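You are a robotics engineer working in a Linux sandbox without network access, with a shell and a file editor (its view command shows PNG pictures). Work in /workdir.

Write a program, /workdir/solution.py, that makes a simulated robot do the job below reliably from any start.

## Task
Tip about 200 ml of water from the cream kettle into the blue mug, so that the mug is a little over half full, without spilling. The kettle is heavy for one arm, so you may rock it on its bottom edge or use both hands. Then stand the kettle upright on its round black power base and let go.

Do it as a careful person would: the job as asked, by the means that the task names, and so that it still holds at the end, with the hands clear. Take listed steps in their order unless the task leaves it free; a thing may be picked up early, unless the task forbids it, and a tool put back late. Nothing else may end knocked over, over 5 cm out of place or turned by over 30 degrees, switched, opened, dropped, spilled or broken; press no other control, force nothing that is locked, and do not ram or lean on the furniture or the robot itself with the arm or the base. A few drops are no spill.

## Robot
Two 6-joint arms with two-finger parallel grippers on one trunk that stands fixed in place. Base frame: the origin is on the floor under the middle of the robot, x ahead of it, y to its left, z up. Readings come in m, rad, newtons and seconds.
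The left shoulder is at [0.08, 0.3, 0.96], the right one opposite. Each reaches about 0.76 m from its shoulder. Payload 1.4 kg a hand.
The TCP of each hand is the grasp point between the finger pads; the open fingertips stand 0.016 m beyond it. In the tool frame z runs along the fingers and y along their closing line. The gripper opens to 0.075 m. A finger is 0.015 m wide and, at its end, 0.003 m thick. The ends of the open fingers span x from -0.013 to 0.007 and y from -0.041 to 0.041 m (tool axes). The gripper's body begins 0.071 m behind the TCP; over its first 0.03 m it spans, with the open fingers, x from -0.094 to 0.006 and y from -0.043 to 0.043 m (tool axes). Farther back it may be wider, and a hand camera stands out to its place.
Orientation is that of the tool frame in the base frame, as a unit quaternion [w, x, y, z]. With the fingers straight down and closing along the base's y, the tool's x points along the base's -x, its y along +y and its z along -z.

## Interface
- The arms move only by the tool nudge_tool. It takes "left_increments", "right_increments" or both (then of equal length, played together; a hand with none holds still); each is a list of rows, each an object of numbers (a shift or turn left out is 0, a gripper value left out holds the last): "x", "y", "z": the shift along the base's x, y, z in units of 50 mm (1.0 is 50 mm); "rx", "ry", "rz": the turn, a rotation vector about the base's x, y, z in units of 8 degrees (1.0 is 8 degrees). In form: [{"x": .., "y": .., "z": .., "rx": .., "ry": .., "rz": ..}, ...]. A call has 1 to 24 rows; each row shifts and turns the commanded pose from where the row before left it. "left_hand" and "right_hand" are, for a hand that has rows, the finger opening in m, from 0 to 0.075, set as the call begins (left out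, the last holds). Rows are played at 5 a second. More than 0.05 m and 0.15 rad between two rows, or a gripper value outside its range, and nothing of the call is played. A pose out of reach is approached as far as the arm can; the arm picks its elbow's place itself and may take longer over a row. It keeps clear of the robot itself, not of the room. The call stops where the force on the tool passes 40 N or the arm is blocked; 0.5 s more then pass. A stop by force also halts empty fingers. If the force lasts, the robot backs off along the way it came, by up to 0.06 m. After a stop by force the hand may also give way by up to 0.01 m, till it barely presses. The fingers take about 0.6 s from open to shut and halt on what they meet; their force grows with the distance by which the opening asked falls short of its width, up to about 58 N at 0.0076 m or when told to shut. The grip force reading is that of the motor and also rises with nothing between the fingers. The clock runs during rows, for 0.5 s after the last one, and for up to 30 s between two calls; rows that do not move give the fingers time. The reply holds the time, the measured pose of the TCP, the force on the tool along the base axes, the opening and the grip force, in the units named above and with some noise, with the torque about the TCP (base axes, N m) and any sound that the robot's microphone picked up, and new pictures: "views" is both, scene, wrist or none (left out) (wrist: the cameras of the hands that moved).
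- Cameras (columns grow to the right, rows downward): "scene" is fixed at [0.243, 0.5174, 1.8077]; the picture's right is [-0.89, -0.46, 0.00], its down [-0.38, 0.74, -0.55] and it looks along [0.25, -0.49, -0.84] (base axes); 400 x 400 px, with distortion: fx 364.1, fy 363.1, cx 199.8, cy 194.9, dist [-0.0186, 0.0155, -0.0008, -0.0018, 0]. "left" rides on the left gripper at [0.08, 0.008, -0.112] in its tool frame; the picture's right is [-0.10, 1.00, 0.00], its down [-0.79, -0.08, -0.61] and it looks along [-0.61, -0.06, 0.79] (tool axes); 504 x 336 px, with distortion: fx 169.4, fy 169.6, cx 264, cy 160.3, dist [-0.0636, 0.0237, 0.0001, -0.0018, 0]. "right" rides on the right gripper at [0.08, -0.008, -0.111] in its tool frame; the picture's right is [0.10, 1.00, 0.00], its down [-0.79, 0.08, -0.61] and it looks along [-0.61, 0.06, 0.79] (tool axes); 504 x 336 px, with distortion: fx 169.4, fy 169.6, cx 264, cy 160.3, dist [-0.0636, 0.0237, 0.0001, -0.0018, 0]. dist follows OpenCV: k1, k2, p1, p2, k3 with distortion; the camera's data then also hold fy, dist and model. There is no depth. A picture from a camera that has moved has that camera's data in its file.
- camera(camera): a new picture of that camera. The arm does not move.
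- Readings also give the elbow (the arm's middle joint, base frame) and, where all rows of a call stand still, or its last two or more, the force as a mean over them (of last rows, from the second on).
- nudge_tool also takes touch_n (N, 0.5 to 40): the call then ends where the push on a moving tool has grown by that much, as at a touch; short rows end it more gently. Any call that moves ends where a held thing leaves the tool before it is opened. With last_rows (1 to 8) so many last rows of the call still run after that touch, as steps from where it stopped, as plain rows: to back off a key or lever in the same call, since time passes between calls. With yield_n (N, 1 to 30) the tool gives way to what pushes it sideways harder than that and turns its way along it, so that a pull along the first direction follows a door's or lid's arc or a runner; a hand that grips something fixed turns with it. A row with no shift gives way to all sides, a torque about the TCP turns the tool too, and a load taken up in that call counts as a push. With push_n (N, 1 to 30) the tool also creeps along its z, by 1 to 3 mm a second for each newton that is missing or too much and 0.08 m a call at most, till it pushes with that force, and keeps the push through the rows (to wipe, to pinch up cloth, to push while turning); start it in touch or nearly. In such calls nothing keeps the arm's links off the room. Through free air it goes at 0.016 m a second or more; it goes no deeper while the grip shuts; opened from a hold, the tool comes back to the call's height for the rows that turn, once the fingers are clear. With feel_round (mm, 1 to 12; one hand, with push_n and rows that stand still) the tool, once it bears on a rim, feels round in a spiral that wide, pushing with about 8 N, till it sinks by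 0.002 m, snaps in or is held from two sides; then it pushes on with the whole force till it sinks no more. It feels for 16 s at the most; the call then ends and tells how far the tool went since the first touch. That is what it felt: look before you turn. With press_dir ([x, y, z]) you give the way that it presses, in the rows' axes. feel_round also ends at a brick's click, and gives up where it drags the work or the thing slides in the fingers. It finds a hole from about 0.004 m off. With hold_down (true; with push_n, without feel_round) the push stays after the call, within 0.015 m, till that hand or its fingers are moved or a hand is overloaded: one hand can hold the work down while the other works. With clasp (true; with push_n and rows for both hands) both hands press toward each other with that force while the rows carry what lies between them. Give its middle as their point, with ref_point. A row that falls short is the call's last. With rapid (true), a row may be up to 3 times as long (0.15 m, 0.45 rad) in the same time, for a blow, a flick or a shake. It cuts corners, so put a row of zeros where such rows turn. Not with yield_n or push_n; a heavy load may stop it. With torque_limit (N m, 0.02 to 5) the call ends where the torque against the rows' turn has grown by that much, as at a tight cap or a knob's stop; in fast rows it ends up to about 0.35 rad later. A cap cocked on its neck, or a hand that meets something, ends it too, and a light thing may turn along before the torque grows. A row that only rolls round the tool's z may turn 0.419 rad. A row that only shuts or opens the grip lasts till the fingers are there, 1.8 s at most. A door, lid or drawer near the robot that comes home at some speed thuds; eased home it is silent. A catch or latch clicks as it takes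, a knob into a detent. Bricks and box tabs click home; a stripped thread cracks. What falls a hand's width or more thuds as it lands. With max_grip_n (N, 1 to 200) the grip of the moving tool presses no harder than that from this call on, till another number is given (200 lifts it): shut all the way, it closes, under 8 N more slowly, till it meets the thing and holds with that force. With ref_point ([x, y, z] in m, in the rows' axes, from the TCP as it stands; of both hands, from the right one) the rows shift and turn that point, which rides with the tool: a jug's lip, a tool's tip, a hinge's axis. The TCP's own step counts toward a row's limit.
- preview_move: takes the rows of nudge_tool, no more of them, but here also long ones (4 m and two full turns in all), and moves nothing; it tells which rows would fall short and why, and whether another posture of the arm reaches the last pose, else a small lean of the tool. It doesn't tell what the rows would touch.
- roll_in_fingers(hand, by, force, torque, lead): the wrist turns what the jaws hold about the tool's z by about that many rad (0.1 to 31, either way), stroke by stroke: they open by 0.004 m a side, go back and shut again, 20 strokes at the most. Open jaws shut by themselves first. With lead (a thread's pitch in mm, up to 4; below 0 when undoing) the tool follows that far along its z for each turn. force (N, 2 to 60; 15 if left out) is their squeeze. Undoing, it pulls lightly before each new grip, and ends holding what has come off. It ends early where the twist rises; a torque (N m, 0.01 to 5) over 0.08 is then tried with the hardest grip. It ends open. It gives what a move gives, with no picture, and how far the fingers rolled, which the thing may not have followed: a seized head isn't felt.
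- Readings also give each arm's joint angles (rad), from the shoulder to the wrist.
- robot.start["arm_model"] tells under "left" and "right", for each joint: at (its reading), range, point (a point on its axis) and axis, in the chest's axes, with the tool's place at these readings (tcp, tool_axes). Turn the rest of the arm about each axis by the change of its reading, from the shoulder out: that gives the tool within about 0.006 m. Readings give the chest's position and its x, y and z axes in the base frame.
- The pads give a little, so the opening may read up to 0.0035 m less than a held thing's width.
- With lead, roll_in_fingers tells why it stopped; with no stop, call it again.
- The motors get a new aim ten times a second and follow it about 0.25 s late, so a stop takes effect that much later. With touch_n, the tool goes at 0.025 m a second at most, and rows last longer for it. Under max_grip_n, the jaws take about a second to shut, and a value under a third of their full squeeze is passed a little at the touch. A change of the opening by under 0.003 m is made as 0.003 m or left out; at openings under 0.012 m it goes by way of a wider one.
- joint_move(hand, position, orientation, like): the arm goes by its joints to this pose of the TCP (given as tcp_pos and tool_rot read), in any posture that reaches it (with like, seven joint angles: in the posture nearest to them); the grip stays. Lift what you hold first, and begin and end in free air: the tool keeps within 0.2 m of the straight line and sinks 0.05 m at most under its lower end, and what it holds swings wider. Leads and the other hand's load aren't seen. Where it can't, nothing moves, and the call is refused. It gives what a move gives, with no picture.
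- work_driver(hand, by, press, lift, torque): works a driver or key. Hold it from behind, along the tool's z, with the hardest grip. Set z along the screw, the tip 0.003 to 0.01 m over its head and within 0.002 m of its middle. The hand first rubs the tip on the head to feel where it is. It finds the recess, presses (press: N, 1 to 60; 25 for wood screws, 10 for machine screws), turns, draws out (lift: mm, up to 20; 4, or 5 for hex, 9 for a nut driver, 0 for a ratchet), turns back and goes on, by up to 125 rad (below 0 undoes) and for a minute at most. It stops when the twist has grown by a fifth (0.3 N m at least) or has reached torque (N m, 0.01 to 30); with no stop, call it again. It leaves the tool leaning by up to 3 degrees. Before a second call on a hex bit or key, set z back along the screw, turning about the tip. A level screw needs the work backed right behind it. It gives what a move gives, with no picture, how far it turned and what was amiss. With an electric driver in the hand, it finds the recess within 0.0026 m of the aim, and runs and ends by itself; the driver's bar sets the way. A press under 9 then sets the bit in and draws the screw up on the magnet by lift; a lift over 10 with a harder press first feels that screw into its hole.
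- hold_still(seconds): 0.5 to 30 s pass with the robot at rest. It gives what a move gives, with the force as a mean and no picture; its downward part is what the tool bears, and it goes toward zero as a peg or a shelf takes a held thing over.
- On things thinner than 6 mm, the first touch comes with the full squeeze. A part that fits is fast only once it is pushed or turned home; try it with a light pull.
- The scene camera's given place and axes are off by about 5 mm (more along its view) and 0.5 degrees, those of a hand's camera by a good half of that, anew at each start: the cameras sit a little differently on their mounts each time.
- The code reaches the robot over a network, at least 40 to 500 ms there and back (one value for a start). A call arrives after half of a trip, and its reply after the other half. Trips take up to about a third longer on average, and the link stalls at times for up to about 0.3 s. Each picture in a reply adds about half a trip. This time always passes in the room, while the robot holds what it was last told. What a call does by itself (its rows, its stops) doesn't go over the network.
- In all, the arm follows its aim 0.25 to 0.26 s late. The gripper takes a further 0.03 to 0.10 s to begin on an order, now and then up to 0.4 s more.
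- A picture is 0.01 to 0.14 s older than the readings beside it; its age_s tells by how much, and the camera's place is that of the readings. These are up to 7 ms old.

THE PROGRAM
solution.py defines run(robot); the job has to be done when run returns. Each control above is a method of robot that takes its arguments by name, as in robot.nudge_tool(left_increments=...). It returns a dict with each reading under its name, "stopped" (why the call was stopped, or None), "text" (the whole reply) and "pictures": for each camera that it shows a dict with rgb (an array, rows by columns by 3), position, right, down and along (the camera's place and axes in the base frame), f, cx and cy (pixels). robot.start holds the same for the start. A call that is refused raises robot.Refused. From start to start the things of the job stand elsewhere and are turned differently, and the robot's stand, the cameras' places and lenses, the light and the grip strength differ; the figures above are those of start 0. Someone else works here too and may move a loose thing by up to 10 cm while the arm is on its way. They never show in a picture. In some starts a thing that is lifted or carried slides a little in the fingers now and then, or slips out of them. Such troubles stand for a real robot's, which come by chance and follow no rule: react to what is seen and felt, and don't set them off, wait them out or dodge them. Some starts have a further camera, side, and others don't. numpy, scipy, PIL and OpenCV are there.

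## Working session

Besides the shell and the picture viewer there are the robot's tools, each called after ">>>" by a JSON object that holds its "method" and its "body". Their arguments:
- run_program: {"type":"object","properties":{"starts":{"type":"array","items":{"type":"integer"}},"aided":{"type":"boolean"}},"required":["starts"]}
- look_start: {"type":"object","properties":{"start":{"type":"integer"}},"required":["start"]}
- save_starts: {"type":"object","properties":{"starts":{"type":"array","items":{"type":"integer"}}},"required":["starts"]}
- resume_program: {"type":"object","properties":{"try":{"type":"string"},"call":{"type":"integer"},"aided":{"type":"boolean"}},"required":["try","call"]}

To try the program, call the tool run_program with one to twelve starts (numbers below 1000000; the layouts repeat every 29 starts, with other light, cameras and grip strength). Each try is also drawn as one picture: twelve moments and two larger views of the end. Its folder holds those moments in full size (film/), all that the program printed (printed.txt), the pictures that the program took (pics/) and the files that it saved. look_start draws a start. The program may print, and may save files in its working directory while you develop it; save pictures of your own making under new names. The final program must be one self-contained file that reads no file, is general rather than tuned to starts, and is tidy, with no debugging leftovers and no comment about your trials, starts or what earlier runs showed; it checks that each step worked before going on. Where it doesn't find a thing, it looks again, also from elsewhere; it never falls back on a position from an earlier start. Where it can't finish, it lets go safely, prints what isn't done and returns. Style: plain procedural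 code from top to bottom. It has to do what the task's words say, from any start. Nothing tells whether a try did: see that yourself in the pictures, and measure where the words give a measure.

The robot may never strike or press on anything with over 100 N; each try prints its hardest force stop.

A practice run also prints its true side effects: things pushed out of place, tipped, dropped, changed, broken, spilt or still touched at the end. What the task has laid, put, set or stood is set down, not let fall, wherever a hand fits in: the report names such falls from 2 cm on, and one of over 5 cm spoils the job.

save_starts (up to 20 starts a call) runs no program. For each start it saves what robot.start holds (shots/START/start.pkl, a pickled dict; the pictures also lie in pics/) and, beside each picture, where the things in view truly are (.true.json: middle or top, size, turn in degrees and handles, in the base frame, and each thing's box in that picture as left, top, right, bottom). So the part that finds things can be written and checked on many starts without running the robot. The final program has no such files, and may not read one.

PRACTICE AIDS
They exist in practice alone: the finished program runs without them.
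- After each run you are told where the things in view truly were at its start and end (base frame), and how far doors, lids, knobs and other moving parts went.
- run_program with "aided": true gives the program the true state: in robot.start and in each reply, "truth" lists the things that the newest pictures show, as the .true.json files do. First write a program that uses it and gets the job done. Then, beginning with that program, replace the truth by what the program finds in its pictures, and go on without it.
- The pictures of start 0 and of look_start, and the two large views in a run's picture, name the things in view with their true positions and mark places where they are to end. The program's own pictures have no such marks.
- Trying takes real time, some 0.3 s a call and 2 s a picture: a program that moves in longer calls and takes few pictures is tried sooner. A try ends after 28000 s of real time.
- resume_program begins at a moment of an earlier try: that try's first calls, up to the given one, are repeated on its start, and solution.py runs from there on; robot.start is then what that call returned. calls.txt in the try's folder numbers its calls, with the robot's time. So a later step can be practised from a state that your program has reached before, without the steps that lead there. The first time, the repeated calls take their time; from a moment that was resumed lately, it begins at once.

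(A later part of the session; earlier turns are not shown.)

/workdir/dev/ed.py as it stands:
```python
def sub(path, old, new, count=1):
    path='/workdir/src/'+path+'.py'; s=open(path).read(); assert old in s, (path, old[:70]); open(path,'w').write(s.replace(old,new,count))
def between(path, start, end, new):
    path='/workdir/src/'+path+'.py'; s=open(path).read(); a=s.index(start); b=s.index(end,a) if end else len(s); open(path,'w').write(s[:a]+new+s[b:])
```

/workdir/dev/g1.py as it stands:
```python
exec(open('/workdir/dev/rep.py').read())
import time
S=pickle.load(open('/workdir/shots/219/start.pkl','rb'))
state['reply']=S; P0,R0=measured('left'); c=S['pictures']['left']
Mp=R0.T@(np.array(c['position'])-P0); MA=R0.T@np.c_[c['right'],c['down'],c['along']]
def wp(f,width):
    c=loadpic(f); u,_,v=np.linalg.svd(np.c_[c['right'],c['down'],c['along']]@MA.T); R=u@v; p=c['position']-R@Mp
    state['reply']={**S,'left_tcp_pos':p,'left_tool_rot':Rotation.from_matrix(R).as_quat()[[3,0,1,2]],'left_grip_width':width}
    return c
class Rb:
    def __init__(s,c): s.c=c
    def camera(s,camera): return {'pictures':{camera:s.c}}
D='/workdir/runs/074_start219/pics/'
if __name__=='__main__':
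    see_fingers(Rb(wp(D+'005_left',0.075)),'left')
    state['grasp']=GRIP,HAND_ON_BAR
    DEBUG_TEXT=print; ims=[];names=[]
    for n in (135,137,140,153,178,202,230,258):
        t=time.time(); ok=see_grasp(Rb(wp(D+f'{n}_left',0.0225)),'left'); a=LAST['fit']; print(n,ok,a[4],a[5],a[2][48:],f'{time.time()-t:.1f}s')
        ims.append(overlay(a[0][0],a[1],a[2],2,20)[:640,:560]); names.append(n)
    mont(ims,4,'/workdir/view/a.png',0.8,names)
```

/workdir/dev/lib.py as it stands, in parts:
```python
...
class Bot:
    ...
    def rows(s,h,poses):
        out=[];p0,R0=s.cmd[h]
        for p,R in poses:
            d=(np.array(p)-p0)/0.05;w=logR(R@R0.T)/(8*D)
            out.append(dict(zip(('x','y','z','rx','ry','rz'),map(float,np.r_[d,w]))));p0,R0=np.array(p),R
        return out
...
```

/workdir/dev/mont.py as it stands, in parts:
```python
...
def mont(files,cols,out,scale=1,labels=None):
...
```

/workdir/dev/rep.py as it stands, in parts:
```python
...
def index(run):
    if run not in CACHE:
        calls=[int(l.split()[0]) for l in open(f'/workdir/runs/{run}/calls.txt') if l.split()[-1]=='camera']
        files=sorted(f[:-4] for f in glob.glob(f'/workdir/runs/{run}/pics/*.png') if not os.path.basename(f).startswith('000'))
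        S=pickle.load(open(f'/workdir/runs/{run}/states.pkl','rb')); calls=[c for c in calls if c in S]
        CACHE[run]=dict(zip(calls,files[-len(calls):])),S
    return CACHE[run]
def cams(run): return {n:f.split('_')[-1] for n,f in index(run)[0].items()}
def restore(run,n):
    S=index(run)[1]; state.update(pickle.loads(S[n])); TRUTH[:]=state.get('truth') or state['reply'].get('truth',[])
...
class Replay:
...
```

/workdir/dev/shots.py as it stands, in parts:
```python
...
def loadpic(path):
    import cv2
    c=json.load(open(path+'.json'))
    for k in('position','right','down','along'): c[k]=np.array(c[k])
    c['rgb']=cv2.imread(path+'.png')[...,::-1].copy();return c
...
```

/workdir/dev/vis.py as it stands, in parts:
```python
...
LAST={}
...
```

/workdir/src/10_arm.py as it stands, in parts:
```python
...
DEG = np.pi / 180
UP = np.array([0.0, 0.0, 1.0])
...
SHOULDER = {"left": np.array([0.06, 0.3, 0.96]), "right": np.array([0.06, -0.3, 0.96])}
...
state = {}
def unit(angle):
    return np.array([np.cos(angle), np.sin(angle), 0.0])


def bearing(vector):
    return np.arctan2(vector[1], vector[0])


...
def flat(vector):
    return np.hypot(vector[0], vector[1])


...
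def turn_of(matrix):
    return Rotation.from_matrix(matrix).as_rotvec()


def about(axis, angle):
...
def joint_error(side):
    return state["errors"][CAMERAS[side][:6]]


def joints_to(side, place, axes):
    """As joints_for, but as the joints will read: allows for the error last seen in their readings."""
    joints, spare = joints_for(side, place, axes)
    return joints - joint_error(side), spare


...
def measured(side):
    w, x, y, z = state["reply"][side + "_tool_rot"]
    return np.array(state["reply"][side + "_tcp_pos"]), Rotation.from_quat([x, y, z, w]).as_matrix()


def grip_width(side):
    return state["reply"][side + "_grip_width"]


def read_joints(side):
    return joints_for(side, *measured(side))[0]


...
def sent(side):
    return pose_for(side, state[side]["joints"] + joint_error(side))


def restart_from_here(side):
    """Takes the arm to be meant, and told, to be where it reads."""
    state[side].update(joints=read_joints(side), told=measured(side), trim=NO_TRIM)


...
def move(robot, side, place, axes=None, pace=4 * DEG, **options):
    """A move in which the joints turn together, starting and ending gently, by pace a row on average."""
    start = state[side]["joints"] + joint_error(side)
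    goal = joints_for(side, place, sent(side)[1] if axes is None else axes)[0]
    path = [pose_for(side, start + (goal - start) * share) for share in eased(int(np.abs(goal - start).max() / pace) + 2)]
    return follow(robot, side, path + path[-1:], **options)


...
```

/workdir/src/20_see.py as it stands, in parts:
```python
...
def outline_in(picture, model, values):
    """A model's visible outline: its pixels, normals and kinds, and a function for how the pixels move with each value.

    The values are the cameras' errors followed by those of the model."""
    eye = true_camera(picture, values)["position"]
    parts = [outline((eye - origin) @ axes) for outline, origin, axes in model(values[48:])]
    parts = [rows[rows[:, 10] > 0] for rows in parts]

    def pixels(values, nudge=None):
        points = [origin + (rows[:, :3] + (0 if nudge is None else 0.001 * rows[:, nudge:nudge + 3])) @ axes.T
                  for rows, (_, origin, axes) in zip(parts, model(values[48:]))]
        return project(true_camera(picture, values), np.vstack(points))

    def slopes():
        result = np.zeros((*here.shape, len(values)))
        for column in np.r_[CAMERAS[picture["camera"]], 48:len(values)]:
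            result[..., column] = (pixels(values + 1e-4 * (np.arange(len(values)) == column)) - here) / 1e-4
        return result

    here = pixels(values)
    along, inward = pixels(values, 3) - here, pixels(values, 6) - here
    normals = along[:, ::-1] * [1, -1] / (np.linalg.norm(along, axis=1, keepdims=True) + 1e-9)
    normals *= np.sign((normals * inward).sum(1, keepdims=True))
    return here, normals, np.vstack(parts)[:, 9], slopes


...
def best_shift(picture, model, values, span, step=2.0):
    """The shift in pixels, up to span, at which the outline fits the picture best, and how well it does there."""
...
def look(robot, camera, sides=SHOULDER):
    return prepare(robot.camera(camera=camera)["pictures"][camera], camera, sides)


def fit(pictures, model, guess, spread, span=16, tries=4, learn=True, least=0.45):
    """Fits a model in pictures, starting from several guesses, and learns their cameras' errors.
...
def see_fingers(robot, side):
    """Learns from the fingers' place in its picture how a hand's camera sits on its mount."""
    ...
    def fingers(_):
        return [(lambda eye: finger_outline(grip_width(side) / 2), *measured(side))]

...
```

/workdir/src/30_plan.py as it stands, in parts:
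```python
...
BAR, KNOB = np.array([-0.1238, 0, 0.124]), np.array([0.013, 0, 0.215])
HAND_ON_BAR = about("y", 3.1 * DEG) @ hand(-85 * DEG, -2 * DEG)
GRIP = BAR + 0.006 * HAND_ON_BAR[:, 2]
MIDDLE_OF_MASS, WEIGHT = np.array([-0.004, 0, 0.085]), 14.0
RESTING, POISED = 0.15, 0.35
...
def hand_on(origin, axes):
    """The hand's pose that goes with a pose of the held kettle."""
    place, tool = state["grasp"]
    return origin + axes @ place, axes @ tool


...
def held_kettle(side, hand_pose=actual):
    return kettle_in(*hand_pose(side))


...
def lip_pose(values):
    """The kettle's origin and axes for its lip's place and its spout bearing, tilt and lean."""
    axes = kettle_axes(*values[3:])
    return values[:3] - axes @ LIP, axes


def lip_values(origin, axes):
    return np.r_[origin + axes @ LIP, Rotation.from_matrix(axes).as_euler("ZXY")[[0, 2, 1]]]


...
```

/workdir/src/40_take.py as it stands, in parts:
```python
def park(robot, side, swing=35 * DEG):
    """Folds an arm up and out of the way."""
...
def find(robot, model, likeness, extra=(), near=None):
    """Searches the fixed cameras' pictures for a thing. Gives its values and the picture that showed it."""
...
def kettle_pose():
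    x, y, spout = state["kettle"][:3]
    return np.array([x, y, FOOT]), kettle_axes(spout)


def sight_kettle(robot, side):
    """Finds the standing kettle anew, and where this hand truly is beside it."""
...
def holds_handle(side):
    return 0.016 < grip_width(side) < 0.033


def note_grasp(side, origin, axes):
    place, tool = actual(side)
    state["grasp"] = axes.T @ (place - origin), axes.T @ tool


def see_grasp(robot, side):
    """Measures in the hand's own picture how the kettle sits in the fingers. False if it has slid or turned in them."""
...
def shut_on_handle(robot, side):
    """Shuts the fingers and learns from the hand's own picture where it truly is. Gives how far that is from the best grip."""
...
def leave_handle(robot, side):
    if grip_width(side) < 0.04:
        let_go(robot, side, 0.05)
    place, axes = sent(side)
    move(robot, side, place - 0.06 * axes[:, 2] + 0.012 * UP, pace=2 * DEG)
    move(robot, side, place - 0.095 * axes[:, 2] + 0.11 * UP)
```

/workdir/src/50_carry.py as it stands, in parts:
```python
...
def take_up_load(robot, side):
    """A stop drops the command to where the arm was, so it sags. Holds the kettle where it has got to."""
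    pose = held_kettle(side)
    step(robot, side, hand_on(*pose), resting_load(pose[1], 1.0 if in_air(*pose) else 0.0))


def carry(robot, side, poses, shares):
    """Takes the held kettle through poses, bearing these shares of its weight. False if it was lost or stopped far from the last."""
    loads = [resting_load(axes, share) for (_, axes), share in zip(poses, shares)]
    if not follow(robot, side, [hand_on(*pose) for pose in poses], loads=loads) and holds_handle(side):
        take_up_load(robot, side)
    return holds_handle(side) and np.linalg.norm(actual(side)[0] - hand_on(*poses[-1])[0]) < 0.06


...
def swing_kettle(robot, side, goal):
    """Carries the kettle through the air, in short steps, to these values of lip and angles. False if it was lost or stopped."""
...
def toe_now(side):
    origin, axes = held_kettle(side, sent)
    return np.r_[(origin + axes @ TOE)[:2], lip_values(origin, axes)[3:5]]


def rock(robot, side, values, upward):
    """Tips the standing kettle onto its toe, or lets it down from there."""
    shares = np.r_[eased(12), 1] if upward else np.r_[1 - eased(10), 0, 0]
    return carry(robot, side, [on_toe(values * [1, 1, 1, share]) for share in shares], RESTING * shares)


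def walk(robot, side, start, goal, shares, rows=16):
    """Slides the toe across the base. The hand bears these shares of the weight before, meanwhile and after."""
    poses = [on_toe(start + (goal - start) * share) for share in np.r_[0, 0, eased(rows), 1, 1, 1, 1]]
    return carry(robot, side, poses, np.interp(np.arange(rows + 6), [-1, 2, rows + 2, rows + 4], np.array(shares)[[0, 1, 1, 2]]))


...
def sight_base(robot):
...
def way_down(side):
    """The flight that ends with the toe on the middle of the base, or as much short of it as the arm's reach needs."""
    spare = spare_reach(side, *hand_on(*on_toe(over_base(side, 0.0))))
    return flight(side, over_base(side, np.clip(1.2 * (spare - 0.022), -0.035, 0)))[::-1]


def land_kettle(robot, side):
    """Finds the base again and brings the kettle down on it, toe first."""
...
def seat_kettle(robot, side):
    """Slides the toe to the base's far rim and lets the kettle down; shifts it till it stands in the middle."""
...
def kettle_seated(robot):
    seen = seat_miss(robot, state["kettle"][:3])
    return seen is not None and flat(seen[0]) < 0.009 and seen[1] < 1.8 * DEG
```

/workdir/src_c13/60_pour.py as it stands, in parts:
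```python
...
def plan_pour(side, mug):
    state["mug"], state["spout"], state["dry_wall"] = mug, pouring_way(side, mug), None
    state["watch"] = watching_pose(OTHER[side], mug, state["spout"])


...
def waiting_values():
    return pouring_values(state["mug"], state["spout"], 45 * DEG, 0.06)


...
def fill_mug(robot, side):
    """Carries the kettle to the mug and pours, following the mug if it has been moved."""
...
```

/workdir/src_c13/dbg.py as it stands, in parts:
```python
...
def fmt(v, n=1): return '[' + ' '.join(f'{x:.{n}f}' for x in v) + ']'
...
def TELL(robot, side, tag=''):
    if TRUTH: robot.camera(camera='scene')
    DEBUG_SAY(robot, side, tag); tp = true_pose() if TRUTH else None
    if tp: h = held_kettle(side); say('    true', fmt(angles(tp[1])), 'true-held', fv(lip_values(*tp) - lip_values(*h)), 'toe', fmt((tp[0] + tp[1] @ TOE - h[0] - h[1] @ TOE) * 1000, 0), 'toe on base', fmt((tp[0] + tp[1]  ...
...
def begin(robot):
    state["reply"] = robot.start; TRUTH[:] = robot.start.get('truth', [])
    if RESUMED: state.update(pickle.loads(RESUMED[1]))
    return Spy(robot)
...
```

View /workdir/view/a.png

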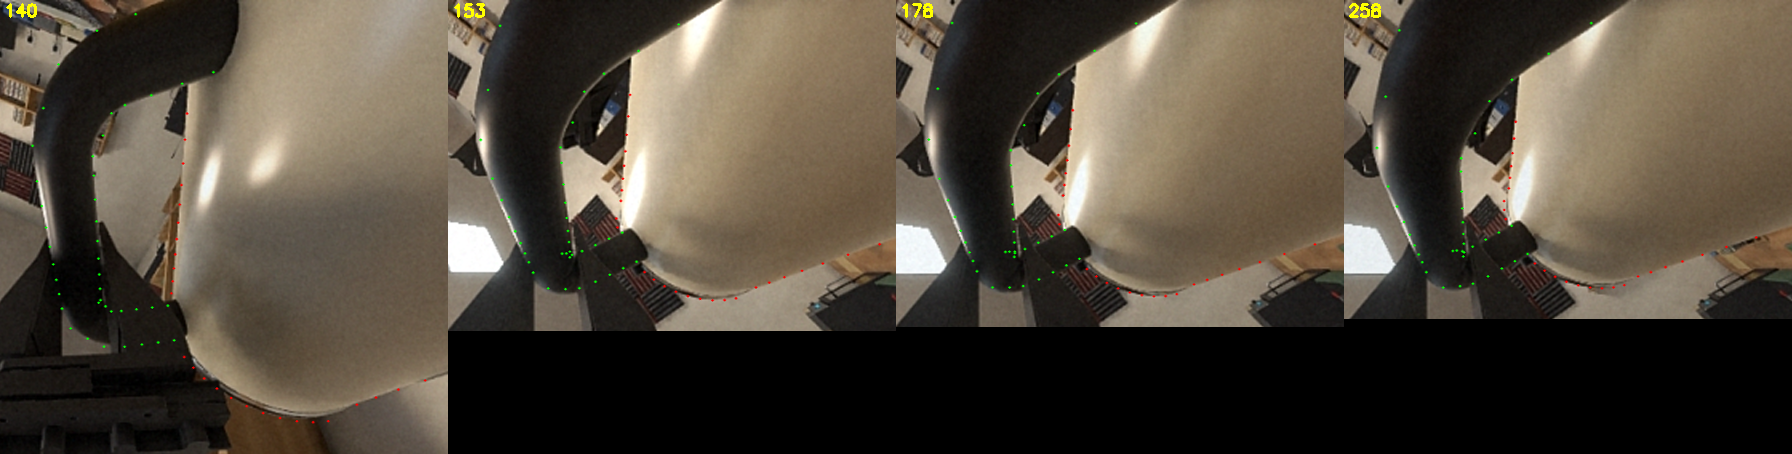

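```bash
cd /workdir && cp -r src src_c14 && cat > /tmp/edit.py <<'EOF'
exec(open('dev/ed.py').read())
between('40_take', 'def see_grasp(', 'def shut_on_handle(', '''def see_grasp(robot, side):
    """Measures in the hand's own picture how the kettle sits in the fingers. False unless it is seen to sit as it was taken."""
    (origin, axes), picture = held_kettle(side), look(robot, side, [side])

    def kettle_in_hand(values):
        turned = axes @ about("x", values[3]) @ about("y", values[4]) @ about("z", values[5])
        return [(kettle_outline, origin + axes @ (BAR + values[:3]) - turned @ BAR, turned)]

    def merit(values, span=0, step=1.0):
        return best_shift(picture, kettle_in_hand, np.r_[state["errors"], values], span, step)[1]

    angles, spread = np.arange(-42, 43, 6) * DEG, [0.002, 0.008, 0.012, 0.25, 0.06, 0.25]
    turns = sorted((np.r_[0, 0, 0, x, 0, z] for x in angles for z in angles), key=lambda values: -merit(values, 12, 3.0))
    fits = [fit([picture], kettle_in_hand, guess, spread, 8, 4 if guess.any() else 24, False, 0.5) for guess in [np.zeros(6)] + turns[:8]]
    fits = [values for values in fits if values is not None]
    if not fits:
        return False
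    note_grasp(side, *kettle_in_hand(max(fits, key=merit))[0][1:])
    miss, spin = state["grasp"][0] - GRIP, turn_of(state["grasp"][1] @ HAND_ON_BAR.T)
    DEBUG_TEXT("  grasp", np.round(miss * 1000), np.round(spin / DEG, 1), grip_width(side))
    return holds_handle(side) and grip_width(side) < 0.0243 and miss[1:].max() < 0.011 and flat(spin) < 8 * DEG


''')
EOF
python /tmp/edit.py; cat > dev/g3.py <<'EOF'
exec(open('/workdir/dev/g1.py').read().split("if __name__")[0])
see_fingers(Rb(wp(D+'005_left',0.075)),'left')
DEBUG_TEXT=print
for n in (135,137,140,153,178,202,230,258):
    state['grasp']=GRIP,HAND_ON_BAR
    t=time.time(); ok=see_grasp(Rb(wp(D+f'{n}_left',0.0225)),'left'); print(n,ok,f'{time.time()-t:.1f}s')
EOF
python dev/g3.py; nproc; ls -d runs/06[4-9]_* runs/07[0-2]_* | wc -l
```

```text
  grasp [ 1. -2. -4.] [-0.3  0.2  0.8] 0.0225
135 True 2.0s
  grasp [ 1.  2. -4.] [-0.4  0.2 -0.9] 0.0225
137 True 5.3s
  grasp [ 1. -2. -3.] [-0.6  0.7  0.8] 0.0225
140 True 1.9s
  grasp [ 2.  5. 13.] [-23.3  -6.7  19.4] 0.0225
153 False 4.3s
  grasp [ 2.  4. 15.] [-24.9  -6.1  20.8] 0.0225
178 False 4.1s
  grasp [ 2.  4. 14.] [-24.8  -6.4  20.8] 0.0225
202 False 4.0s
  grasp [ 2.  4. 15.] [-25.   -6.4  20.8] 0.0225
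230 False 3.9s
  grasp [ 2.  3. 15.] [-26.5  -7.5  22.9] 0.0225
258 False 3.9s
2
50
```

```bash
cd /workdir && cat > dev/g4.py <<'EOF'
exec(open('/workdir/dev/rep.py').read())
import time
_o=open('/workdir/src_c14/40_take.py').read(); exec(_o[_o.index('def see_grasp'):_o.index('def shut_on_handle')].replace('def see_grasp','def old_grasp'))
runs=sorted(os.path.basename(r) for p in ('065','069','070','071','072') for r in glob.glob(f'/workdir/runs/{p}_start*') if os.path.exists(r+'/states.pkl'))[int(sys.argv[1])::2]
def show():
    return np.r_[(state['grasp'][0]-GRIP)*1000,turn_of(state['grasp'][1]@HAND_ON_BAR.T)/DEG]
for run in runs:
    try: C=cams(run)
    except Exception as e: print(run,'skip',e); continue
    for n,c in C.items():
        if c!='left': continue
        restore(run,n)
        if not holds_handle('left') or np.allclose(state['grasp'][0],GRIP): continue
        rb=Replay(run,n); g0=state['grasp']; a=old_grasp(rb,'left'); old=show(); q=LAST['fit'][4][0]; orej=state['grasp'] is g0
        rb=Replay(run,n); g0=state['grasp']; b=see_grasp(rb,'left'); new=show(); nrej=state['grasp'] is g0
        d=np.abs(new-old); print('DIFF' if d[:3].max()>4 or d[3:].max()>3 or a!=b or nrej else 'same',run,n,f'q{q:.2f}',a,b,'rej' if orej else '','REJ' if nrej else '',fmt(old,0),fmt(new,0),flush=True)
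EOF
(OMP_NUM_THREADS=1 timeout 560 python dev/g4.py 0 > /tmp/g0.txt 2>&1 &) ; OMP_NUM_THREADS=1 timeout 560 python dev/g4.py 1 > /tmp/g1.txt 2>&1; sleep 10; cat /tmp/g0.txt /tmp/g1.txt | grep -c same; cat /tmp/g0.txt /tmp/g1.txt | grep -v same | cut -c1-150; pgrep -f g4.py
```

```text
8
DIFF 065_start61 144 q0.68 True False   [0 7 7 -7 -2 2] [0 8 6 -8 -2 2]
DIFF 065_start61 209 q0.65 True False   [-0 9 11 -7 -1 2] [2 17 11 2 2 -4]
DIFF 065_start62 144 q0.67 True True   [-1 6 1 -4 -0 2] [-1 11 0 -3 -0 0]
DIFF 065_start65 103 q0.75 False True   [2 11 5 -6 -1 -2] [2 11 5 -6 -1 -2]
Traceback (most recent call last):
  File "/workdir/dev/g4.py", line 15, in <module>
    rb=Replay(run,n); g0=state['grasp']; b=see_grasp(rb,'left'); new=show(); nrej=state['grasp'] is g0
                                           ~~~~~~~~~^^^^^^^^^^^
  File "40_take", line 188, in see_grasp
  File "/workdir/src/20_see.py", line 387, in fit
    values, rest, found, in_sight = refine(pictures, model, values, prior, doubt * 4**loose, (14, 14, 9) * loose + (6, 4, 3, 2, 2))
                                    ~~~~~~^^^^^^^^^^^^^^^^^^^^^^^^^^^^^^^^^^^^^^^^^^^^^^^^^^^^^^^^^^^^^^^^^^^^^^^^^^^^^^^^^^^^^^^^^
  File "/workdir/src/20_see.py", line 244, in refine
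    views = [nearest_edges(picture, model, values, reach) for picture in pictures]
             ~~~~~~~~~~~~~^^^^^^^^^^^^^^^^^^^^^^^^^^^^^^^
  File "/workdir/src/20_see.py", line 232, in nearest_edges
    strength, seen = edge_strength(picture["layers"], here + offsets[:, None, None] * normals, normals, kinds)
                     ~~~~~~~~~~~~~^^^^^^^^^^^^^^^^^^^^^^^^^^^^^^^^^^^^^^^^^^^^^^^^^^^^^^^^^^^^^^^^^^^^^^^^^^^^
  File "/workdir/src/20_see.py", line 184, in edge_strength
    inner, outer = sample(layers, pixels + gap * normals), sample(layers, pixels - gap * normals)
                   ~~~~~~^^^^^^^^^^^^^^^^^^^^^^^^^^^^^^^^
  File "/workdir/src/20_see.py", line 177, in sample
    grid = pixels.reshape(-1, pixels.shape[-2], 2).astype(np.float32)
           ~~~~~~~~~~~~~~^^^^^^^^^^^^^^^^^^^^^^^^^
ValueError: cannot reshape array of size 0 into shape (0,2)
13988
13990
```

```bash
cd /workdir && pkill -f g4.py; cat > /tmp/edit.py <<'EOF'
exec(open('dev/ed.py').read())
sub('20_see', '''    parts = [rows[rows[:, 10] > 0] for rows in parts]
''', '''    if any(rows[:, 10].any() for rows in parts):
        parts = [rows[rows[:, 10] > 0] for rows in parts]
''')
EOF
python /tmp/edit.py; export OMP_NUM_THREADS=1; timeout 540 python dev/g4.py 0 > /tmp/g0.txt 2>&1 & timeout 540 python dev/g4.py 1 > /tmp/g1.txt 2>&1; wait; cat /tmp/g0.txt /tmp/g1.txt | grep -c same; cat /tmp/g0.txt /tmp/g1.txt | grep -v same | cut -c1-150
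```

```text
136
DIFF 065_start61 144 q0.68 True False   [0 7 7 -7 -2 2] [0 8 6 -8 -2 2]
DIFF 065_start61 209 q0.65 True False   [-0 9 11 -7 -1 2] [2 17 11 2 2 -4]
DIFF 065_start73 158 q0.58 True True   [0 -0 6 -4 -0 -0] [0 6 5 -3 1 -3]
DIFF 069_start116 171 q0.69 True True   [2 0 -0 -6 -1 -1] [1 7 -2 -5 0 -4]
DIFF 069_start2 95 q0.76 False False   [2 -2 13 -7 5 4] [4 -11 15 -9 3 7]
DIFF 069_start2 119 q0.75 True True   [1 -7 3 -4 2 -1] [0 -2 2 -2 2 -3]
DIFF 069_start79 140 q0.69 True True   [2 -9 3 -3 2 -2] [0 -4 3 -7 0 -2]
DIFF 069_start79 142 q0.34 True False rej REJ [2 -9 3 -3 2 -2] [2 -9 3 -3 2 -2]
DIFF 069_start79 256 q0.61 False False   [-1 -8 3 -7 4 -4] [1 -12 5 -9 4 -2]
DIFF 070_start46 215 q0.74 True True   [2 -2 -1 1 0 1] [1 3 -2 3 1 -0]
DIFF 070_start60 127 q0.65 True True   [-0 2 1 -2 1 -5] [-0 7 0 -2 1 -7]
DIFF 070_start69 319 q0.75 True False   [1 11 -6 -1 -0 0] [1 11 -6 -1 -0 0]
DIFF 065_start62 144 q0.67 True True   [-1 6 1 -4 -0 2] [-1 11 0 -3 -0 0]
DIFF 065_start65 103 q0.75 False True   [2 11 5 -6 -1 -2] [2 11 5 -6 -1 -2]
DIFF 065_start68 134 q0.51 False False   [-4 13 3 -17 -6 7] [-1 15 17 -15 -3 6]
DIFF 065_start71 139 q0.56 True True   [-5 1 4 -0 3 2] [-1 1 3 -5 0 -2]
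DIFF 069_start69 194 q0.63 False True   [2 4 -1 -9 -1 0] [2 2 -0 -7 -0 0]
DIFF 069_start81 92 q0.62 True True   [1 -1 2 -4 1 -5] [1 4 1 -5 0 -8]
DIFF 070_start49 104 q0.58 False True   [2 -4 9 -12 -3 7] [2 0 9 -6 -1 5]
DIFF 070_start58 88 q0.68 True True   [2 -2 1 -1 0 1] [2 5 0 -1 0 -3]
DIFF 070_start64 95 q0.62 False False   [0 -3 6 -8 -1 1] [1 -8 7 -8 -1 3]
DIFF 071_start70 194 q0.71 True False   [2 1 2 -0 0 -1] [2 18 0 -1 -0 -9]
DIFF 071_start70 210 q0.66 True True   [2 3 2 0 -0 -1] [1 5 -7 -2 -1 -3]
DIFF 071_start70 221 q0.74 True True   [1 4 2 1 0 -2] [1 8 2 0 0 -4]
```

```bash
cd /workdir && cat > dev/g5.py <<'EOF'
exec(open('/workdir/dev/g1.py').read().split("if __name__")[0])
src=open('/workdir/src/40_take.py').read(); src=src[src.index('def see_grasp'):src.index('    fits = [values for')]
exec(src.replace('def see_grasp','def probe')+'''    b=max([v for v in fits[1:] if v is not None],key=merit,default=None)
    print('local',None if fits[0] is None else round(merit(fits[0]),2),'far',None if b is None else (round(merit(b),2),np.round(b[3:]/DEG)),'asis',round(merit(np.zeros(6)),2))
''')
see_fingers(Rb(wp(D+'005_left',0.075)),'left')
for n in (137,153,178,258):
    state['grasp']=GRIP,HAND_ON_BAR; print(n,end=' '); probe(Rb(wp(D+f'{n}_left',0.0225)),'left')
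for l in open('/tmp/g0.txt').readlines()+open('/tmp/g1.txt').readlines():
    if l.startswith('DIFF'):
        run,n=l.split()[1:3]; print(run,n,end=' '); probe(Replay(run,int(n)),'left')
EOF
OMP_NUM_THREADS=1 python dev/g5.py | sed 's/np.float[0-9]*//g; s/array//' | cut -c1-120
```

```text
137 local 3.77 far ((3.95), ([ 0., -0.,  1.])) asis 1.06
153 local None far ((6.06), ([ 24.,   3., -20.])) asis -1.66
178 local None far ((6.39), ([ 26.,   1., -21.])) asis -0.45
258 local None far ((5.16), ([ 27.,   2., -24.])) asis -0.81
065_start61 144 local 4.84 far ((5.26), ([ 3.,  2., -0.])) asis 0.4
065_start61 209 local 4.46 far ((5.02), ([-7., -4.,  7.])) asis 1.44
065_start73 158 local 2.35 far ((2.69), ([-0., -1.,  2.])) asis 2.1
069_start116 171 local 3.55 far ((3.85), ([ 1., -0.,  2.])) asis 3.26
069_start2 95 local 3.8 far ((3.8), ([ 6., -3., -7.])) asis -0.75
069_start2 119 local 3.36 far ((3.66), ([-1., -1.,  3.])) asis 1.61
069_start79 140 local 3.02 far ((3.12), ([4., 1., 2.])) asis 0.53
069_start79 142 local None far None asis -3.45
069_start79 256 local 2.46 far ((3.27), ([ 6.,  1., -0.])) asis 0.34
070_start46 215 local 4.62 far ((4.62), ([-2., -1.,  1.])) asis 4.17
070_start60 127 local 4.75 far ((4.87), ([1., 1., 4.])) asis 2.54
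070_start69 319 local 5.24 far ((5.54), ([2., 0., 2.])) asis 3.31
065_start62 144 local 3.39 far ((4.25), ([ 0., -0.,  3.])) asis 3.02
065_start65 103 local 4.83 far ((4.96), ([2., 1., 4.])) asis 1.48
065_start68 134 local 4.48 far ((3.88), ([12.,  3., -2.])) asis -0.67
065_start71 139 local 2.62 far ((3.68), ([5., 2., 4.])) asis 1.95
069_start69 194 local 3.06 far ((3.51), ([-0., -1.,  0.])) asis 2.62
069_start81 92 local 2.45 far ((3.16), ([0., 1., 5.])) asis 0.86
070_start49 104 local 2.81 far ((2.81), ([ 5.,  1., -4.])) asis -1.13
070_start58 88 local 3.34 far ((4.1), ([1., 1., 3.])) asis 2.44
070_start64 95 local 3.14 far ((3.48), ([ 5.,  1., -5.])) asis 1.0
071_start70 194 local 3.5 far ((4.29), ([-1.,  0.,  8.])) asis 3.35
071_start70 210 local 3.18 far ((3.67), ([2., 1., 2.])) asis 2.62
071_start70 221 local 4.4 far ((4.73), ([-0., -0.,  3.])) asis 3.35
```

```bash
cd /workdir && cat > /tmp/edit.py <<'EOF'
exec(open('dev/ed.py').read())
sub('40_take', '''    fits = [fit([picture], kettle_in_hand, guess, spread, 8, 4 if guess.any() else 24, False, 0.5) for guess in [np.zeros(6)] + turns[:8]]
    fits = [values for values in fits if values is not None]
    if not fits:
        return False
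    note_grasp(side, *kettle_in_hand(max(fits, key=merit))[0][1:])
''', '''    near = fit([picture], kettle_in_hand, np.zeros(6), spread, 8, 24, False, 0.5)
    fits = [near] + [fit([picture], kettle_in_hand, guess, spread, 8, 4, False, 0.5) for guess in turns[:8]]
    best = max((values for values in fits if values is not None), key=lambda values: merit(values) + 1.5 * (values is near), default=None)
    if best is None:
        return False
    note_grasp(side, *kettle_in_hand(best)[0][1:])
''')
EOF
python /tmp/edit.py; python - <<'EOF'
exec(open('/workdir/dev/rep.py').read())
I=index('069_start79')[0]; C=cams('069_start79')
ns=[n for n in C if C[n]=='left' and 130<n<160]; print(ns)
mont([I[n]+'.png' for n in ns[:4]],4,'/workdir/view/a.png',0.8,ns)
EOF
grep -n "#13[89]\|#14[0-6] \|grasp" runs/069_start79/log.txt | cut -c1-170 | head -20; cat runs/069_start79/printed.txt | cut -c1-150
```

```text
[131, 134, 140, 142, 145, 156]
22:  grasp [  3. -10.   2.] [ 0.2  1.9 -1.6] 0.024
24:  grasp [  1. -12.   6.] [-0.5  4.8 -2.8] 0.0234
29:  grasp [ -0. -12.   2.] [-2.3  4.5 -4.3] 0.0232
38:  grasp [ 2. -8.  3.] [ 0.2  2.4 -1.3] 0.0242
41:handle #139 t284 e[-1 -2 1] r[-1 1 -0] w24.0 lag7 F[-7 5 1] K[0.772 -0.028] y-146 t0 B[0.769 -0.030] y-95
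43:  grasp [ 2. -7.  3.] [ 0.1  2.2 -2. ] 0.024
45:  grasp [ 2. -7.  3.] [ 0.1  2.2 -2. ] 0.0236
46:walked #144 t299 e[3 -5 -22] r[2 -7 0] w23.6 lag96 F[-2 2 -8] K[0.707 -0.051] y-170 t14 B[0.775 -0.031] y-96
49:  grasp [  1. -10.   4.] [-0.1  4.1 -1.5] 0.0236
53:  grasp [-0. -9.  3.] [-0.4  4.4 -2.2] 0.0236
105:  grasp [-1. -7.  2.] [ 0.1  4.6 -2.8] 0.0234
114:  grasp [-1. -6.  3.] [-4.1  4.5 -4.6] 0.0232
119:  grasp [ 0. -9.  5.] [-6.2  3.8 -3.7] 0.0232
The left arm stopped in row 6 (left hand): the force on the tool passed its limit at 40 N (th
The left arm stopped in row 13 (left hand): the force on the tool passed its limit at 40 N (t
The left arm stopped in row 3 (left hand): the force on the tool passed its limit at 40 N (th
The left arm stopped in row 21 (left hand): the arm was blocked; the commanded pose is now th
The left arm stopped in row 4 (left hand): the force on the tool passed its limit at 40 N (th
The left arm stopped in row 5 (left hand): the force on the tool passed its limit at 40 N (th
The left arm stopped in row 12 (left hand): the force on the tool passed its limit at 40 N (t
The left arm stopped (left hand): the force on the tool passed its limit at 40 N (the reading
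The left arm stopped in row 4 (left hand): the force on the tool passed its limit at 40 N (th
The left arm stopped (left hand): the force on the tool passed its limit at 40 N (the reading
The left arm stopped in row 4 (left hand): the force on the tool passed its limit at 40 N (th
The left arm stopped in row 15 (left hand): the force on the tool passed its limit at 40 N (t
The left arm stopped in row 3 (left hand): the force on the tool passed its limit at 40 N (th
Done: the kettle is on its base, and the water is seen to stand 61 mm high in the mug.
```

View /workdir/view/a.png

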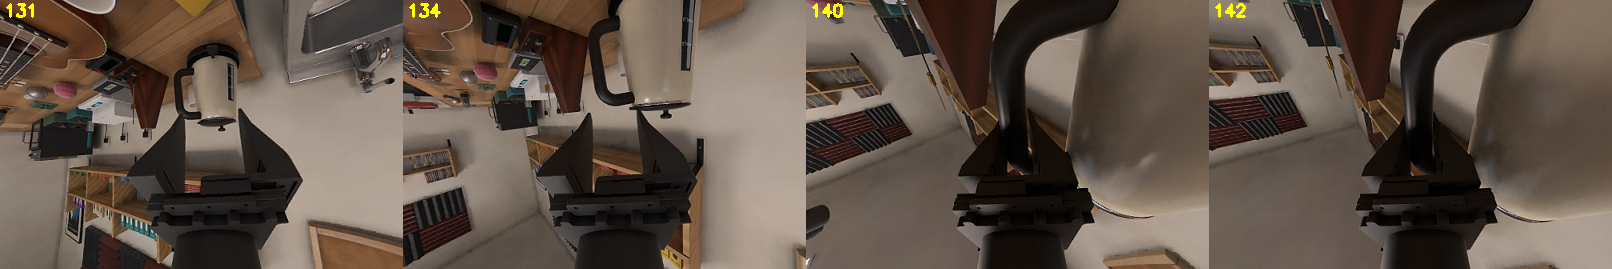

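```bash
cd /workdir && cat > /tmp/edit.py <<'EOF'
exec(open('dev/ed.py').read())
sub('40_take', '''how the kettle sits in the fingers. False unless it is seen to sit as it was taken."""''', '''how the kettle sits in the fingers, however far it has turned. False if it doesn't show."""''')
between('40_take', '    if best is None:\n        return False\n    note_grasp', 'def shut_on_handle(', '''    if best is not None:
        note_grasp(side, *kettle_in_hand(best)[0][1:])
    DEBUG_TEXT("  grasp", best is not None, np.round((state["grasp"][0] - GRIP) * 1000), np.round(turn_of(state["grasp"][1] @ HAND_ON_BAR.T) / DEG, 1), grip_width(side))
    return best is not None


def well_held(side):
    """Whether the handle has neither slid nor turned in the fingers."""
    miss, spin = state["grasp"][0] - GRIP, turn_of(state["grasp"][1] @ HAND_ON_BAR.T)
    return holds_handle(side) and grip_width(side) < 0.0243 and miss[1:].max() < 0.011 and flat(spin) < 8 * DEG


''')
sub('40_take', '''    move(robot, side, place - 0.06 * axes[:, 2] + 0.012 * UP, pace=2 * DEG)
    move(robot, side, place - 0.095 * axes[:, 2] + 0.11 * UP)''', '''    back = -unit(bearing(axes[:, 2]))
    move(robot, side, place + 0.06 * back + 0.012 * UP, pace=2 * DEG)
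    move(robot, side, place + 0.095 * back + 0.11 * UP)''')
EOF
python /tmp/edit.py; grep -n "see_grasp" src/*.py | cut -c1-170; sed -n '/^def lift_kettle/,/^def sight_base/p;/^def land_kettle/,/^def seat_miss/p' src/50_carry.py; sed -n '/^def fill_mug/,$p' src/60_pour.py; cat src/70_run.py | sed -n '/^def run/,$p'
```

```text
src/40_take.py:175:def see_grasp(robot, side):
src/50_carry.py:94:    if not rock(robot, side, rocked, True) or (not see_grasp(robot, side) and choosy):
src/50_carry.py:99:    if not see_grasp(robot, side) and (choosy or not walk(robot, side, toe_now(side), drawn, (POISED, 0.55, POISED), 6)):
src/50_carry.py:124:    see_grasp(robot, side)
src/50_carry.py:160:        see_grasp(robot, side)
src/60_pour.py:194:        if not see_grasp(robot, side):
def lift_kettle(robot, side, choosy):
    """Rocks the kettle onto its toe, draws it back across the base till the shoulder can bear it, and lifts it.

    If choosy, it goes no further once the handle has slid in the fingers."""
    origin, axes = kettle_pose()
    rocked, drawn = np.r_[(origin + axes @ TOE)[:2], state["kettle"][2], 9 * DEG], over_base(side, -0.05)
    if not rock(robot, side, rocked, True) or (not see_grasp(robot, side) and choosy):
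        return False
    if not walk(robot, side, rocked, drawn, (RESTING, 0.55, POISED)):
        return False
    TELL(robot, side, "walked")
    if not see_grasp(robot, side) and (choosy or not walk(robot, side, toe_now(side), drawn, (POISED, 0.55, POISED), 6)):
        return False
    poses = flight(side, drawn)
    carry(robot, side, poses, np.interp(np.arange(len(poses)), [-1, 2], [POISED, 1]))
    TELL(robot, side, "lifted")
    return holds_handle(side) and in_air(*held_kettle(side))


def sight_base(robot):
def land_kettle(robot, side):
    """Finds the base again and brings the kettle down on it, toe first."""
    see_grasp(robot, side)
    sight_base(robot)
    for _ in range(3):
        base, poses = state["base"], way_down(side)
        swing_kettle(robot, side, lip_values(*poses[0]))
        if not sight_base(robot) or flat(state["base"] - base) < 0.008:
            break
    if holds_handle(side):
        carry(robot, side, poses, np.interp(np.arange(len(poses)), [14, 18, 20], [1, 0.85, POISED]))
    TELL(robot, side, "landed")


def seat_miss(robot, guess):
def fill_mug(robot, side):
    """Carries the kettle to the mug and pours, following the mug if it has been moved."""
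    for _ in range(4):
        if not swing_kettle(robot, side, waiting_values()):
            break
        if not see_grasp(robot, side):
            plan_pour(side, state["mug"])
            swing_kettle(robot, side, waiting_values())
        if sight_mug(robot, OTHER[side], 0.03):
            pour(robot, side)
        if mug_filled() or not follow_mug(robot, side):
            break
    park(robot, OTHER[side])
def run(robot):
    if not get_ready(robot):
        print("Not done: the kettle wasn't found, so nothing was poured.")
        return
    state["base"] = state["kettle"][:2]
    side = state["carrier"] = carrying_side()
    seated = True
    for tries_left in range(6, -1, -1):
        if abs(wanted_turn()) > 20 * DEG and not turn_kettle(robot):
            break
        state["grasp"] = GRIP, HAND_ON_BAR
        if ("watch" not in state and not prepare_pour(robot, side)) or not face_kettle(robot, side):
            break
        if abs(wanted_turn()) > 25 * DEG or not take_handle(robot, side, [0.006, 0.008, 0.012]):
            continue
        if not mug_filled() and lift_kettle(robot, side, choosy=tries_left > 2):
            fill_mug(robot, side)
            land_kettle(robot, side)
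        if holds_handle(side):
            seat_kettle(robot, side)
        leave_handle(robot, side)
        park(robot, side)
        seated = kettle_seated(robot)
        if mug_filled() and seated:
            print(f"Done: the kettle is on its base, and the water is {'seen' if state['level_seen'] else 'reckoned'} "
                  f"to stand {state['level'] * 1000:.0f} mm high in the mug.")
            return
    park(robot, side)
    if not mug_filled():
        print("Not done: the mug hasn't got its 200 ml of water.")
    if not seated:
        print("Not done: the kettle wasn't seen to stand squarely on its base.")
```

```bash
cd /workdir && cat > /tmp/edit.py <<'EOF'
exec(open('dev/ed.py').read())
sub('50_carry', '''    if not rock(robot, side, rocked, True) or (not see_grasp(robot, side) and choosy):
''', '''    if not rock(robot, side, rocked, True) or (see_grasp(robot, side) and not well_held(side) and choosy):
''')
sub('50_carry', '''    if not see_grasp(robot, side) and (choosy or not walk(robot, side, toe_now(side), drawn, (POISED, 0.55, POISED), 6)):
''', '''    slid = not see_grasp(robot, side) or not well_held(side)
    if slid and (choosy or not walk(robot, side, toe_now(side), drawn, (POISED, 0.55, POISED), 6)):
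''')
between('50_carry', 'def land_kettle(', '    TELL(robot, side, "landed")', '''def land_kettle(robot, side):
    """Brings the kettle down on its base, toe first. After each long move it finds the base and the kettle's place in the hand anew."""
    for _ in range(3):
        see_grasp(robot, side)
        sight_base(robot)
        before, poses = sent(side)[0], way_down(side)
        if swing_kettle(robot, side, lip_values(*poses[0])) and np.linalg.norm(sent(side)[0] - before) < 0.02:
            break
    if holds_handle(side):
        carry(robot, side, poses, np.interp(np.arange(len(poses)), [14, 18, 20], [1, 0.85, POISED]))
        see_grasp(robot, side)
''')
sub('60_pour', '''        if not see_grasp(robot, side):
            plan_pour''', '''        if see_grasp(robot, side) and not well_held(side):
            plan_pour''')
EOF
python /tmp/edit.py; cat > dev/g6.py <<'EOF'
# rebuilds the program's state of try 074_start219 at call 126 from its pictures
exec(open('/workdir/dev/g1.py').read().split("if __name__")[0])
exec(open('/workdir/src/70_run.py').read())
def mount(side):
    state['reply']=S; P,R=measured(side); c=S['pictures'][side]; return R.T@(np.array(c['position'])-P), R.T@np.c_[c['right'],c['down'],c['along']]
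MO={s:mount(s) for s in SHOULDER}; state['reply']={k:v for k,v in S.items() if k!='pictures'}
def at(name,width):
    side=name.split('_')[1]; c=loadpic(D+name); u,_,v=np.linalg.svd(np.c_[c['right'],c['down'],c['along']]@MO[side][1].T); R=u@v
    state['reply'].update({side+'_tcp_pos':c['position']-R@MO[side][0],side+'_tool_rot':Rotation.from_matrix(R).as_quat()[[3,0,1,2]],side+'_grip_width':width})
class Q:
    def __init__(s,*names): s.n={n.split('_')[1]:n for n in names}
    def camera(s,camera): return {'pictures':{camera:loadpic(D+s.n[camera])}}
state.update(fixed=['scene','side'],grasp=(GRIP,HAND_ON_BAR),weight=WEIGHT,level=0.0,level_seen=False,flowed=False,grain=0.05,steepest=0.0,carrier='left')
for s,n in (('left','005_left'),('right','010_right')): at(n,0.075); see_fingers(Q(n),s)
state['kettle']=find(Q('011_scene'),standing_kettle,kettle_likeness,(0.003,0.003))[0]
def sk(a,b,w=0.06):
    at(b,w); print(b,sight_kettle(Q(a,b,'000_side'),'left'),state['kettle'],joint_error('left')/DEG)
for a,b in ((14,15),(18,19),(39,40),(43,44),(64,65),(67,68),(87,88),(90,91),(107,108)): sk(f'{a:03d}_scene',f'{b:03d}_left')
at('005_left',0.06); state['mug']=find(Q('110_scene'),standing_mug,mug_likeness)[0]; plan_pour('left',state['mug'])
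for a in (113,117):
    at(f'{a+2}_right',0.0); q=Q(f'{a}_scene',f'{a+1}_side',f'{a+2}_right')
    state['mug']=fit([look(q,c) for c in ('scene','side','right')],standing_mug,state['mug'],[.008,.008,.1],44,8); print(state['mug'],joint_error('right')/DEG)
at('010_right',0.0); sk('122_scene','123_left'); sk('125_scene','126_left',0.05)
at('135_left',0.0225); state['kettle']=fit([look(Q('135_left'),'left',['left'])],kettle_alone,state['kettle'],[0.006,0.006,0.06,0,0],8,12,least=0.5); note_grasp('left',*kettle_pose())
at('140_left',0.0225); DEBUG_TEXT=print; see_grasp(Q('140_left'),'left')
at('153_left',0.0225)
for s in SHOULDER: state[s]={'way':np.zeros(6)}; restart_from_here(s)
state['left']['joints']=joints_to('left',*hand_on(*lip_pose(waiting_values())))[0]
print((state['left']['joints']-read_joints('left'))/DEG, state['spout']/DEG, state['base'])
state['left']['joints']=read_joints('left')
pickle.dump({126:pickle.dumps(state)},open('/workdir/runs/074_start219/states.pkl','wb'))
EOF
python dev/g6.py; cat > dev/e60.py <<'EOF'
def run(robot):
    robot = begin(robot); side = 'left'; state['reply'] = robot.start
    for s in SHOULDER: restart_from_here(s)
    take_up_load(robot, side); TELL(robot, side, 'resumed')
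    see_grasp(robot, side); TELL(robot, side, 'seen'); plan_pour(side, state['mug'])
    fill_mug(robot, side); land_kettle(robot, side)
    if holds_handle(side): seat_kettle(robot, side)
    leave_handle(robot, side); park(robot, side); print(kettle_seated(robot), state['level'], state['level_seen'])
EOF
sh dev/mk.sh e60 074_start219 126
```

```text
015_left True [ 0.7746  0.0819  2.3502 -0.0005 -0.0001] [-0.1369  0.5196  0.0452  0.4584 -0.7624 -1.0115]
019_left True [ 0.7709  0.083   2.3534 -0.0008 -0.0003] [ 0.0048  0.4014 -0.1911  1.2544 -1.0154 -0.6601]
040_left True [ 0.7729  0.0828  1.7239 -0.0023  0.0002] [ 0.0235  0.465  -0.463   1.4884 -1.0017 -0.7509]
044_left True [ 0.7713  0.0828  1.7272 -0.0022  0.0004] [-0.032   0.511  -0.5801  1.6681 -1.041  -0.6698]
065_left True [ 0.7706  0.0795  1.3062 -0.0013  0.003 ] [ 0.0504  0.493  -0.7367  1.8645 -1.0678 -0.7736]
068_left True [ 0.7702  0.0807  1.3143 -0.0014  0.0019] [ 0.0749  0.5716 -0.8485  2.0146 -1.045  -0.6358]
088_left True [ 0.7703  0.0789  1.0237 -0.0014  0.0039] [ 0.1301  0.5483 -0.9868  2.1589 -1.139  -0.6956]
091_left True [ 0.7704  0.0796  1.0221 -0.0017  0.0027] [ 0.1448  0.6402 -1.0176  2.1789 -1.0923 -0.632 ]
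108_left True [ 0.7706  0.0802  0.7508 -0.0013  0.0033] [ 0.2015  0.6035 -1.0767  2.2063 -1.1268 -0.6909]
[ 0.5067 -0.1246 -2.1397] [-1.6534  0.1783  0.1501  1.5455  1.3161  2.1972]
[ 0.5069 -0.1246 -2.1372] [-1.8739  0.332   0.245   1.5342  1.7595  2.2388]
123_left True [ 0.7716  0.084   0.7556 -0.0014  0.0033] [ 0.5127  0.5756 -1.1169  2.2261 -1.1352 -0.6782]
126_left True [ 0.7719  0.0842  0.7552 -0.0013  0.0026] [ 0.6149  0.6689 -0.9631  2.2181 -1.1299 -0.6953]
  grasp True [ 1. -3. -3.] [-0.5  0.7  1.2] 0.0225
[ 0.011  -0.2473  0.4363  4.2389 -0.4435 -1.9406] -15.866372630153043 [0.7706 0.0868]
```

>>> {"method": "resume_program", "body": {"try": "runs/074_start219", "call": 126, "aided": true}}

```text
start 219: the program ran to its end; ended at 594 s after 147 calls; force stops 0; side effects: none; picture: runs/076_start219/film.png
truly, at the start (base frame, m): kettle middle [0.794, 0.068, 0.974], turned -45.0 degrees; mug middle [0.499, -0.136, 0.907], turned -122.0 degrees; kettle base middle [0.772, 0.091, 0.871], turned -45.0 degrees; ukulele middle [0.779, -0.41, 0.894], turned -137.0 degrees; cleaning sponge middle [0.587, -0.007, 0.875]; plug middle [0.511, 0.61, 0.886], turned -45.0 degrees; tap head middle [0.585, 0.514, 1.009], turned to 0.0 degrees (shut 0.0, open 85.0); ukulele a string middle [0.757, -0.412, 0.929], slid to -0.0 (shut 0.0, open 0.003); ukulele e string middle [0.765, -0.404, 0.929], slid to -0.0 (shut 0.0, open 0.003); ukulele c string middle [0.774, -0.397, 0.929], slid to -0.0 (shut 0.0, open 0.003); ukulele g string middle [0.782, -0.389, 0.929], slid to -0.0 (shut 0.0, open 0.003); picks drawer middle [0.748, -0.242, 0.66], slid to 0.0 (shut 0.0, open 0.35); bench tuner middle [0.82, -0.24, 0.87], turned -45.0 degrees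; kettle switch middle [0.743, -0.017, 0.898], turned to 0.0 degrees (shut 0.0, open 14.0)
truly, at the end (base frame, m): kettle middle [0.756, 0.068, 0.974], turned -137.0 degrees; mug middle [0.499, -0.136, 0.907], turned -122.0 degrees; kettle base middle [0.777, 0.088, 0.871], turned -43.0 degrees; tap head middle [0.585, 0.514, 1.009], turned to 0.0 degrees (shut 0.0, open 85.0); room light switch rocker middle [0.414, 0.768, 1.243], turned to 7.0 degrees (shut -7.0, open 7.0); plug middle [0.511, 0.61, 0.886], turned -45.0 degrees
truly, parts that move: tap head turns from 0 (shut) to 85 (open) degrees: 0 at the start, 0 to 0 on the way, 0 at the end; ukulele a string slides from 0 (shut) to 3 (open) mm: -0 at the start, -0 to -0 on the way, -0 at the end; ukulele e string slides from 0 (shut) to 3 (open) mm: -0 at the start, -0 to -0 on the way, -0 at the end; ukulele c string slides from 0 (shut) to 3 (open) mm: -0 at the start, -0 to -0 on the way, -0 at the end; ukulele g string slides from 0 (shut) to 3 (open) mm: -0 at the start, -0 to -0 on the way, -0 at the end; picks drawer slides from 0 (shut) to 350 (open) mm: 0 at the start, 0 to 0 on the way, 0 at the end; kettle switch turns from 0 (shut) to 14 (open) degrees: 0 at the start, 0 to 0 on the way, 0 at the end; room light switch rocker turns from -7 (shut) to 7 (open) degrees: 7 at the start, 7 to 7 on the way, 7 at the end
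True 0.05600000000000004 True
```

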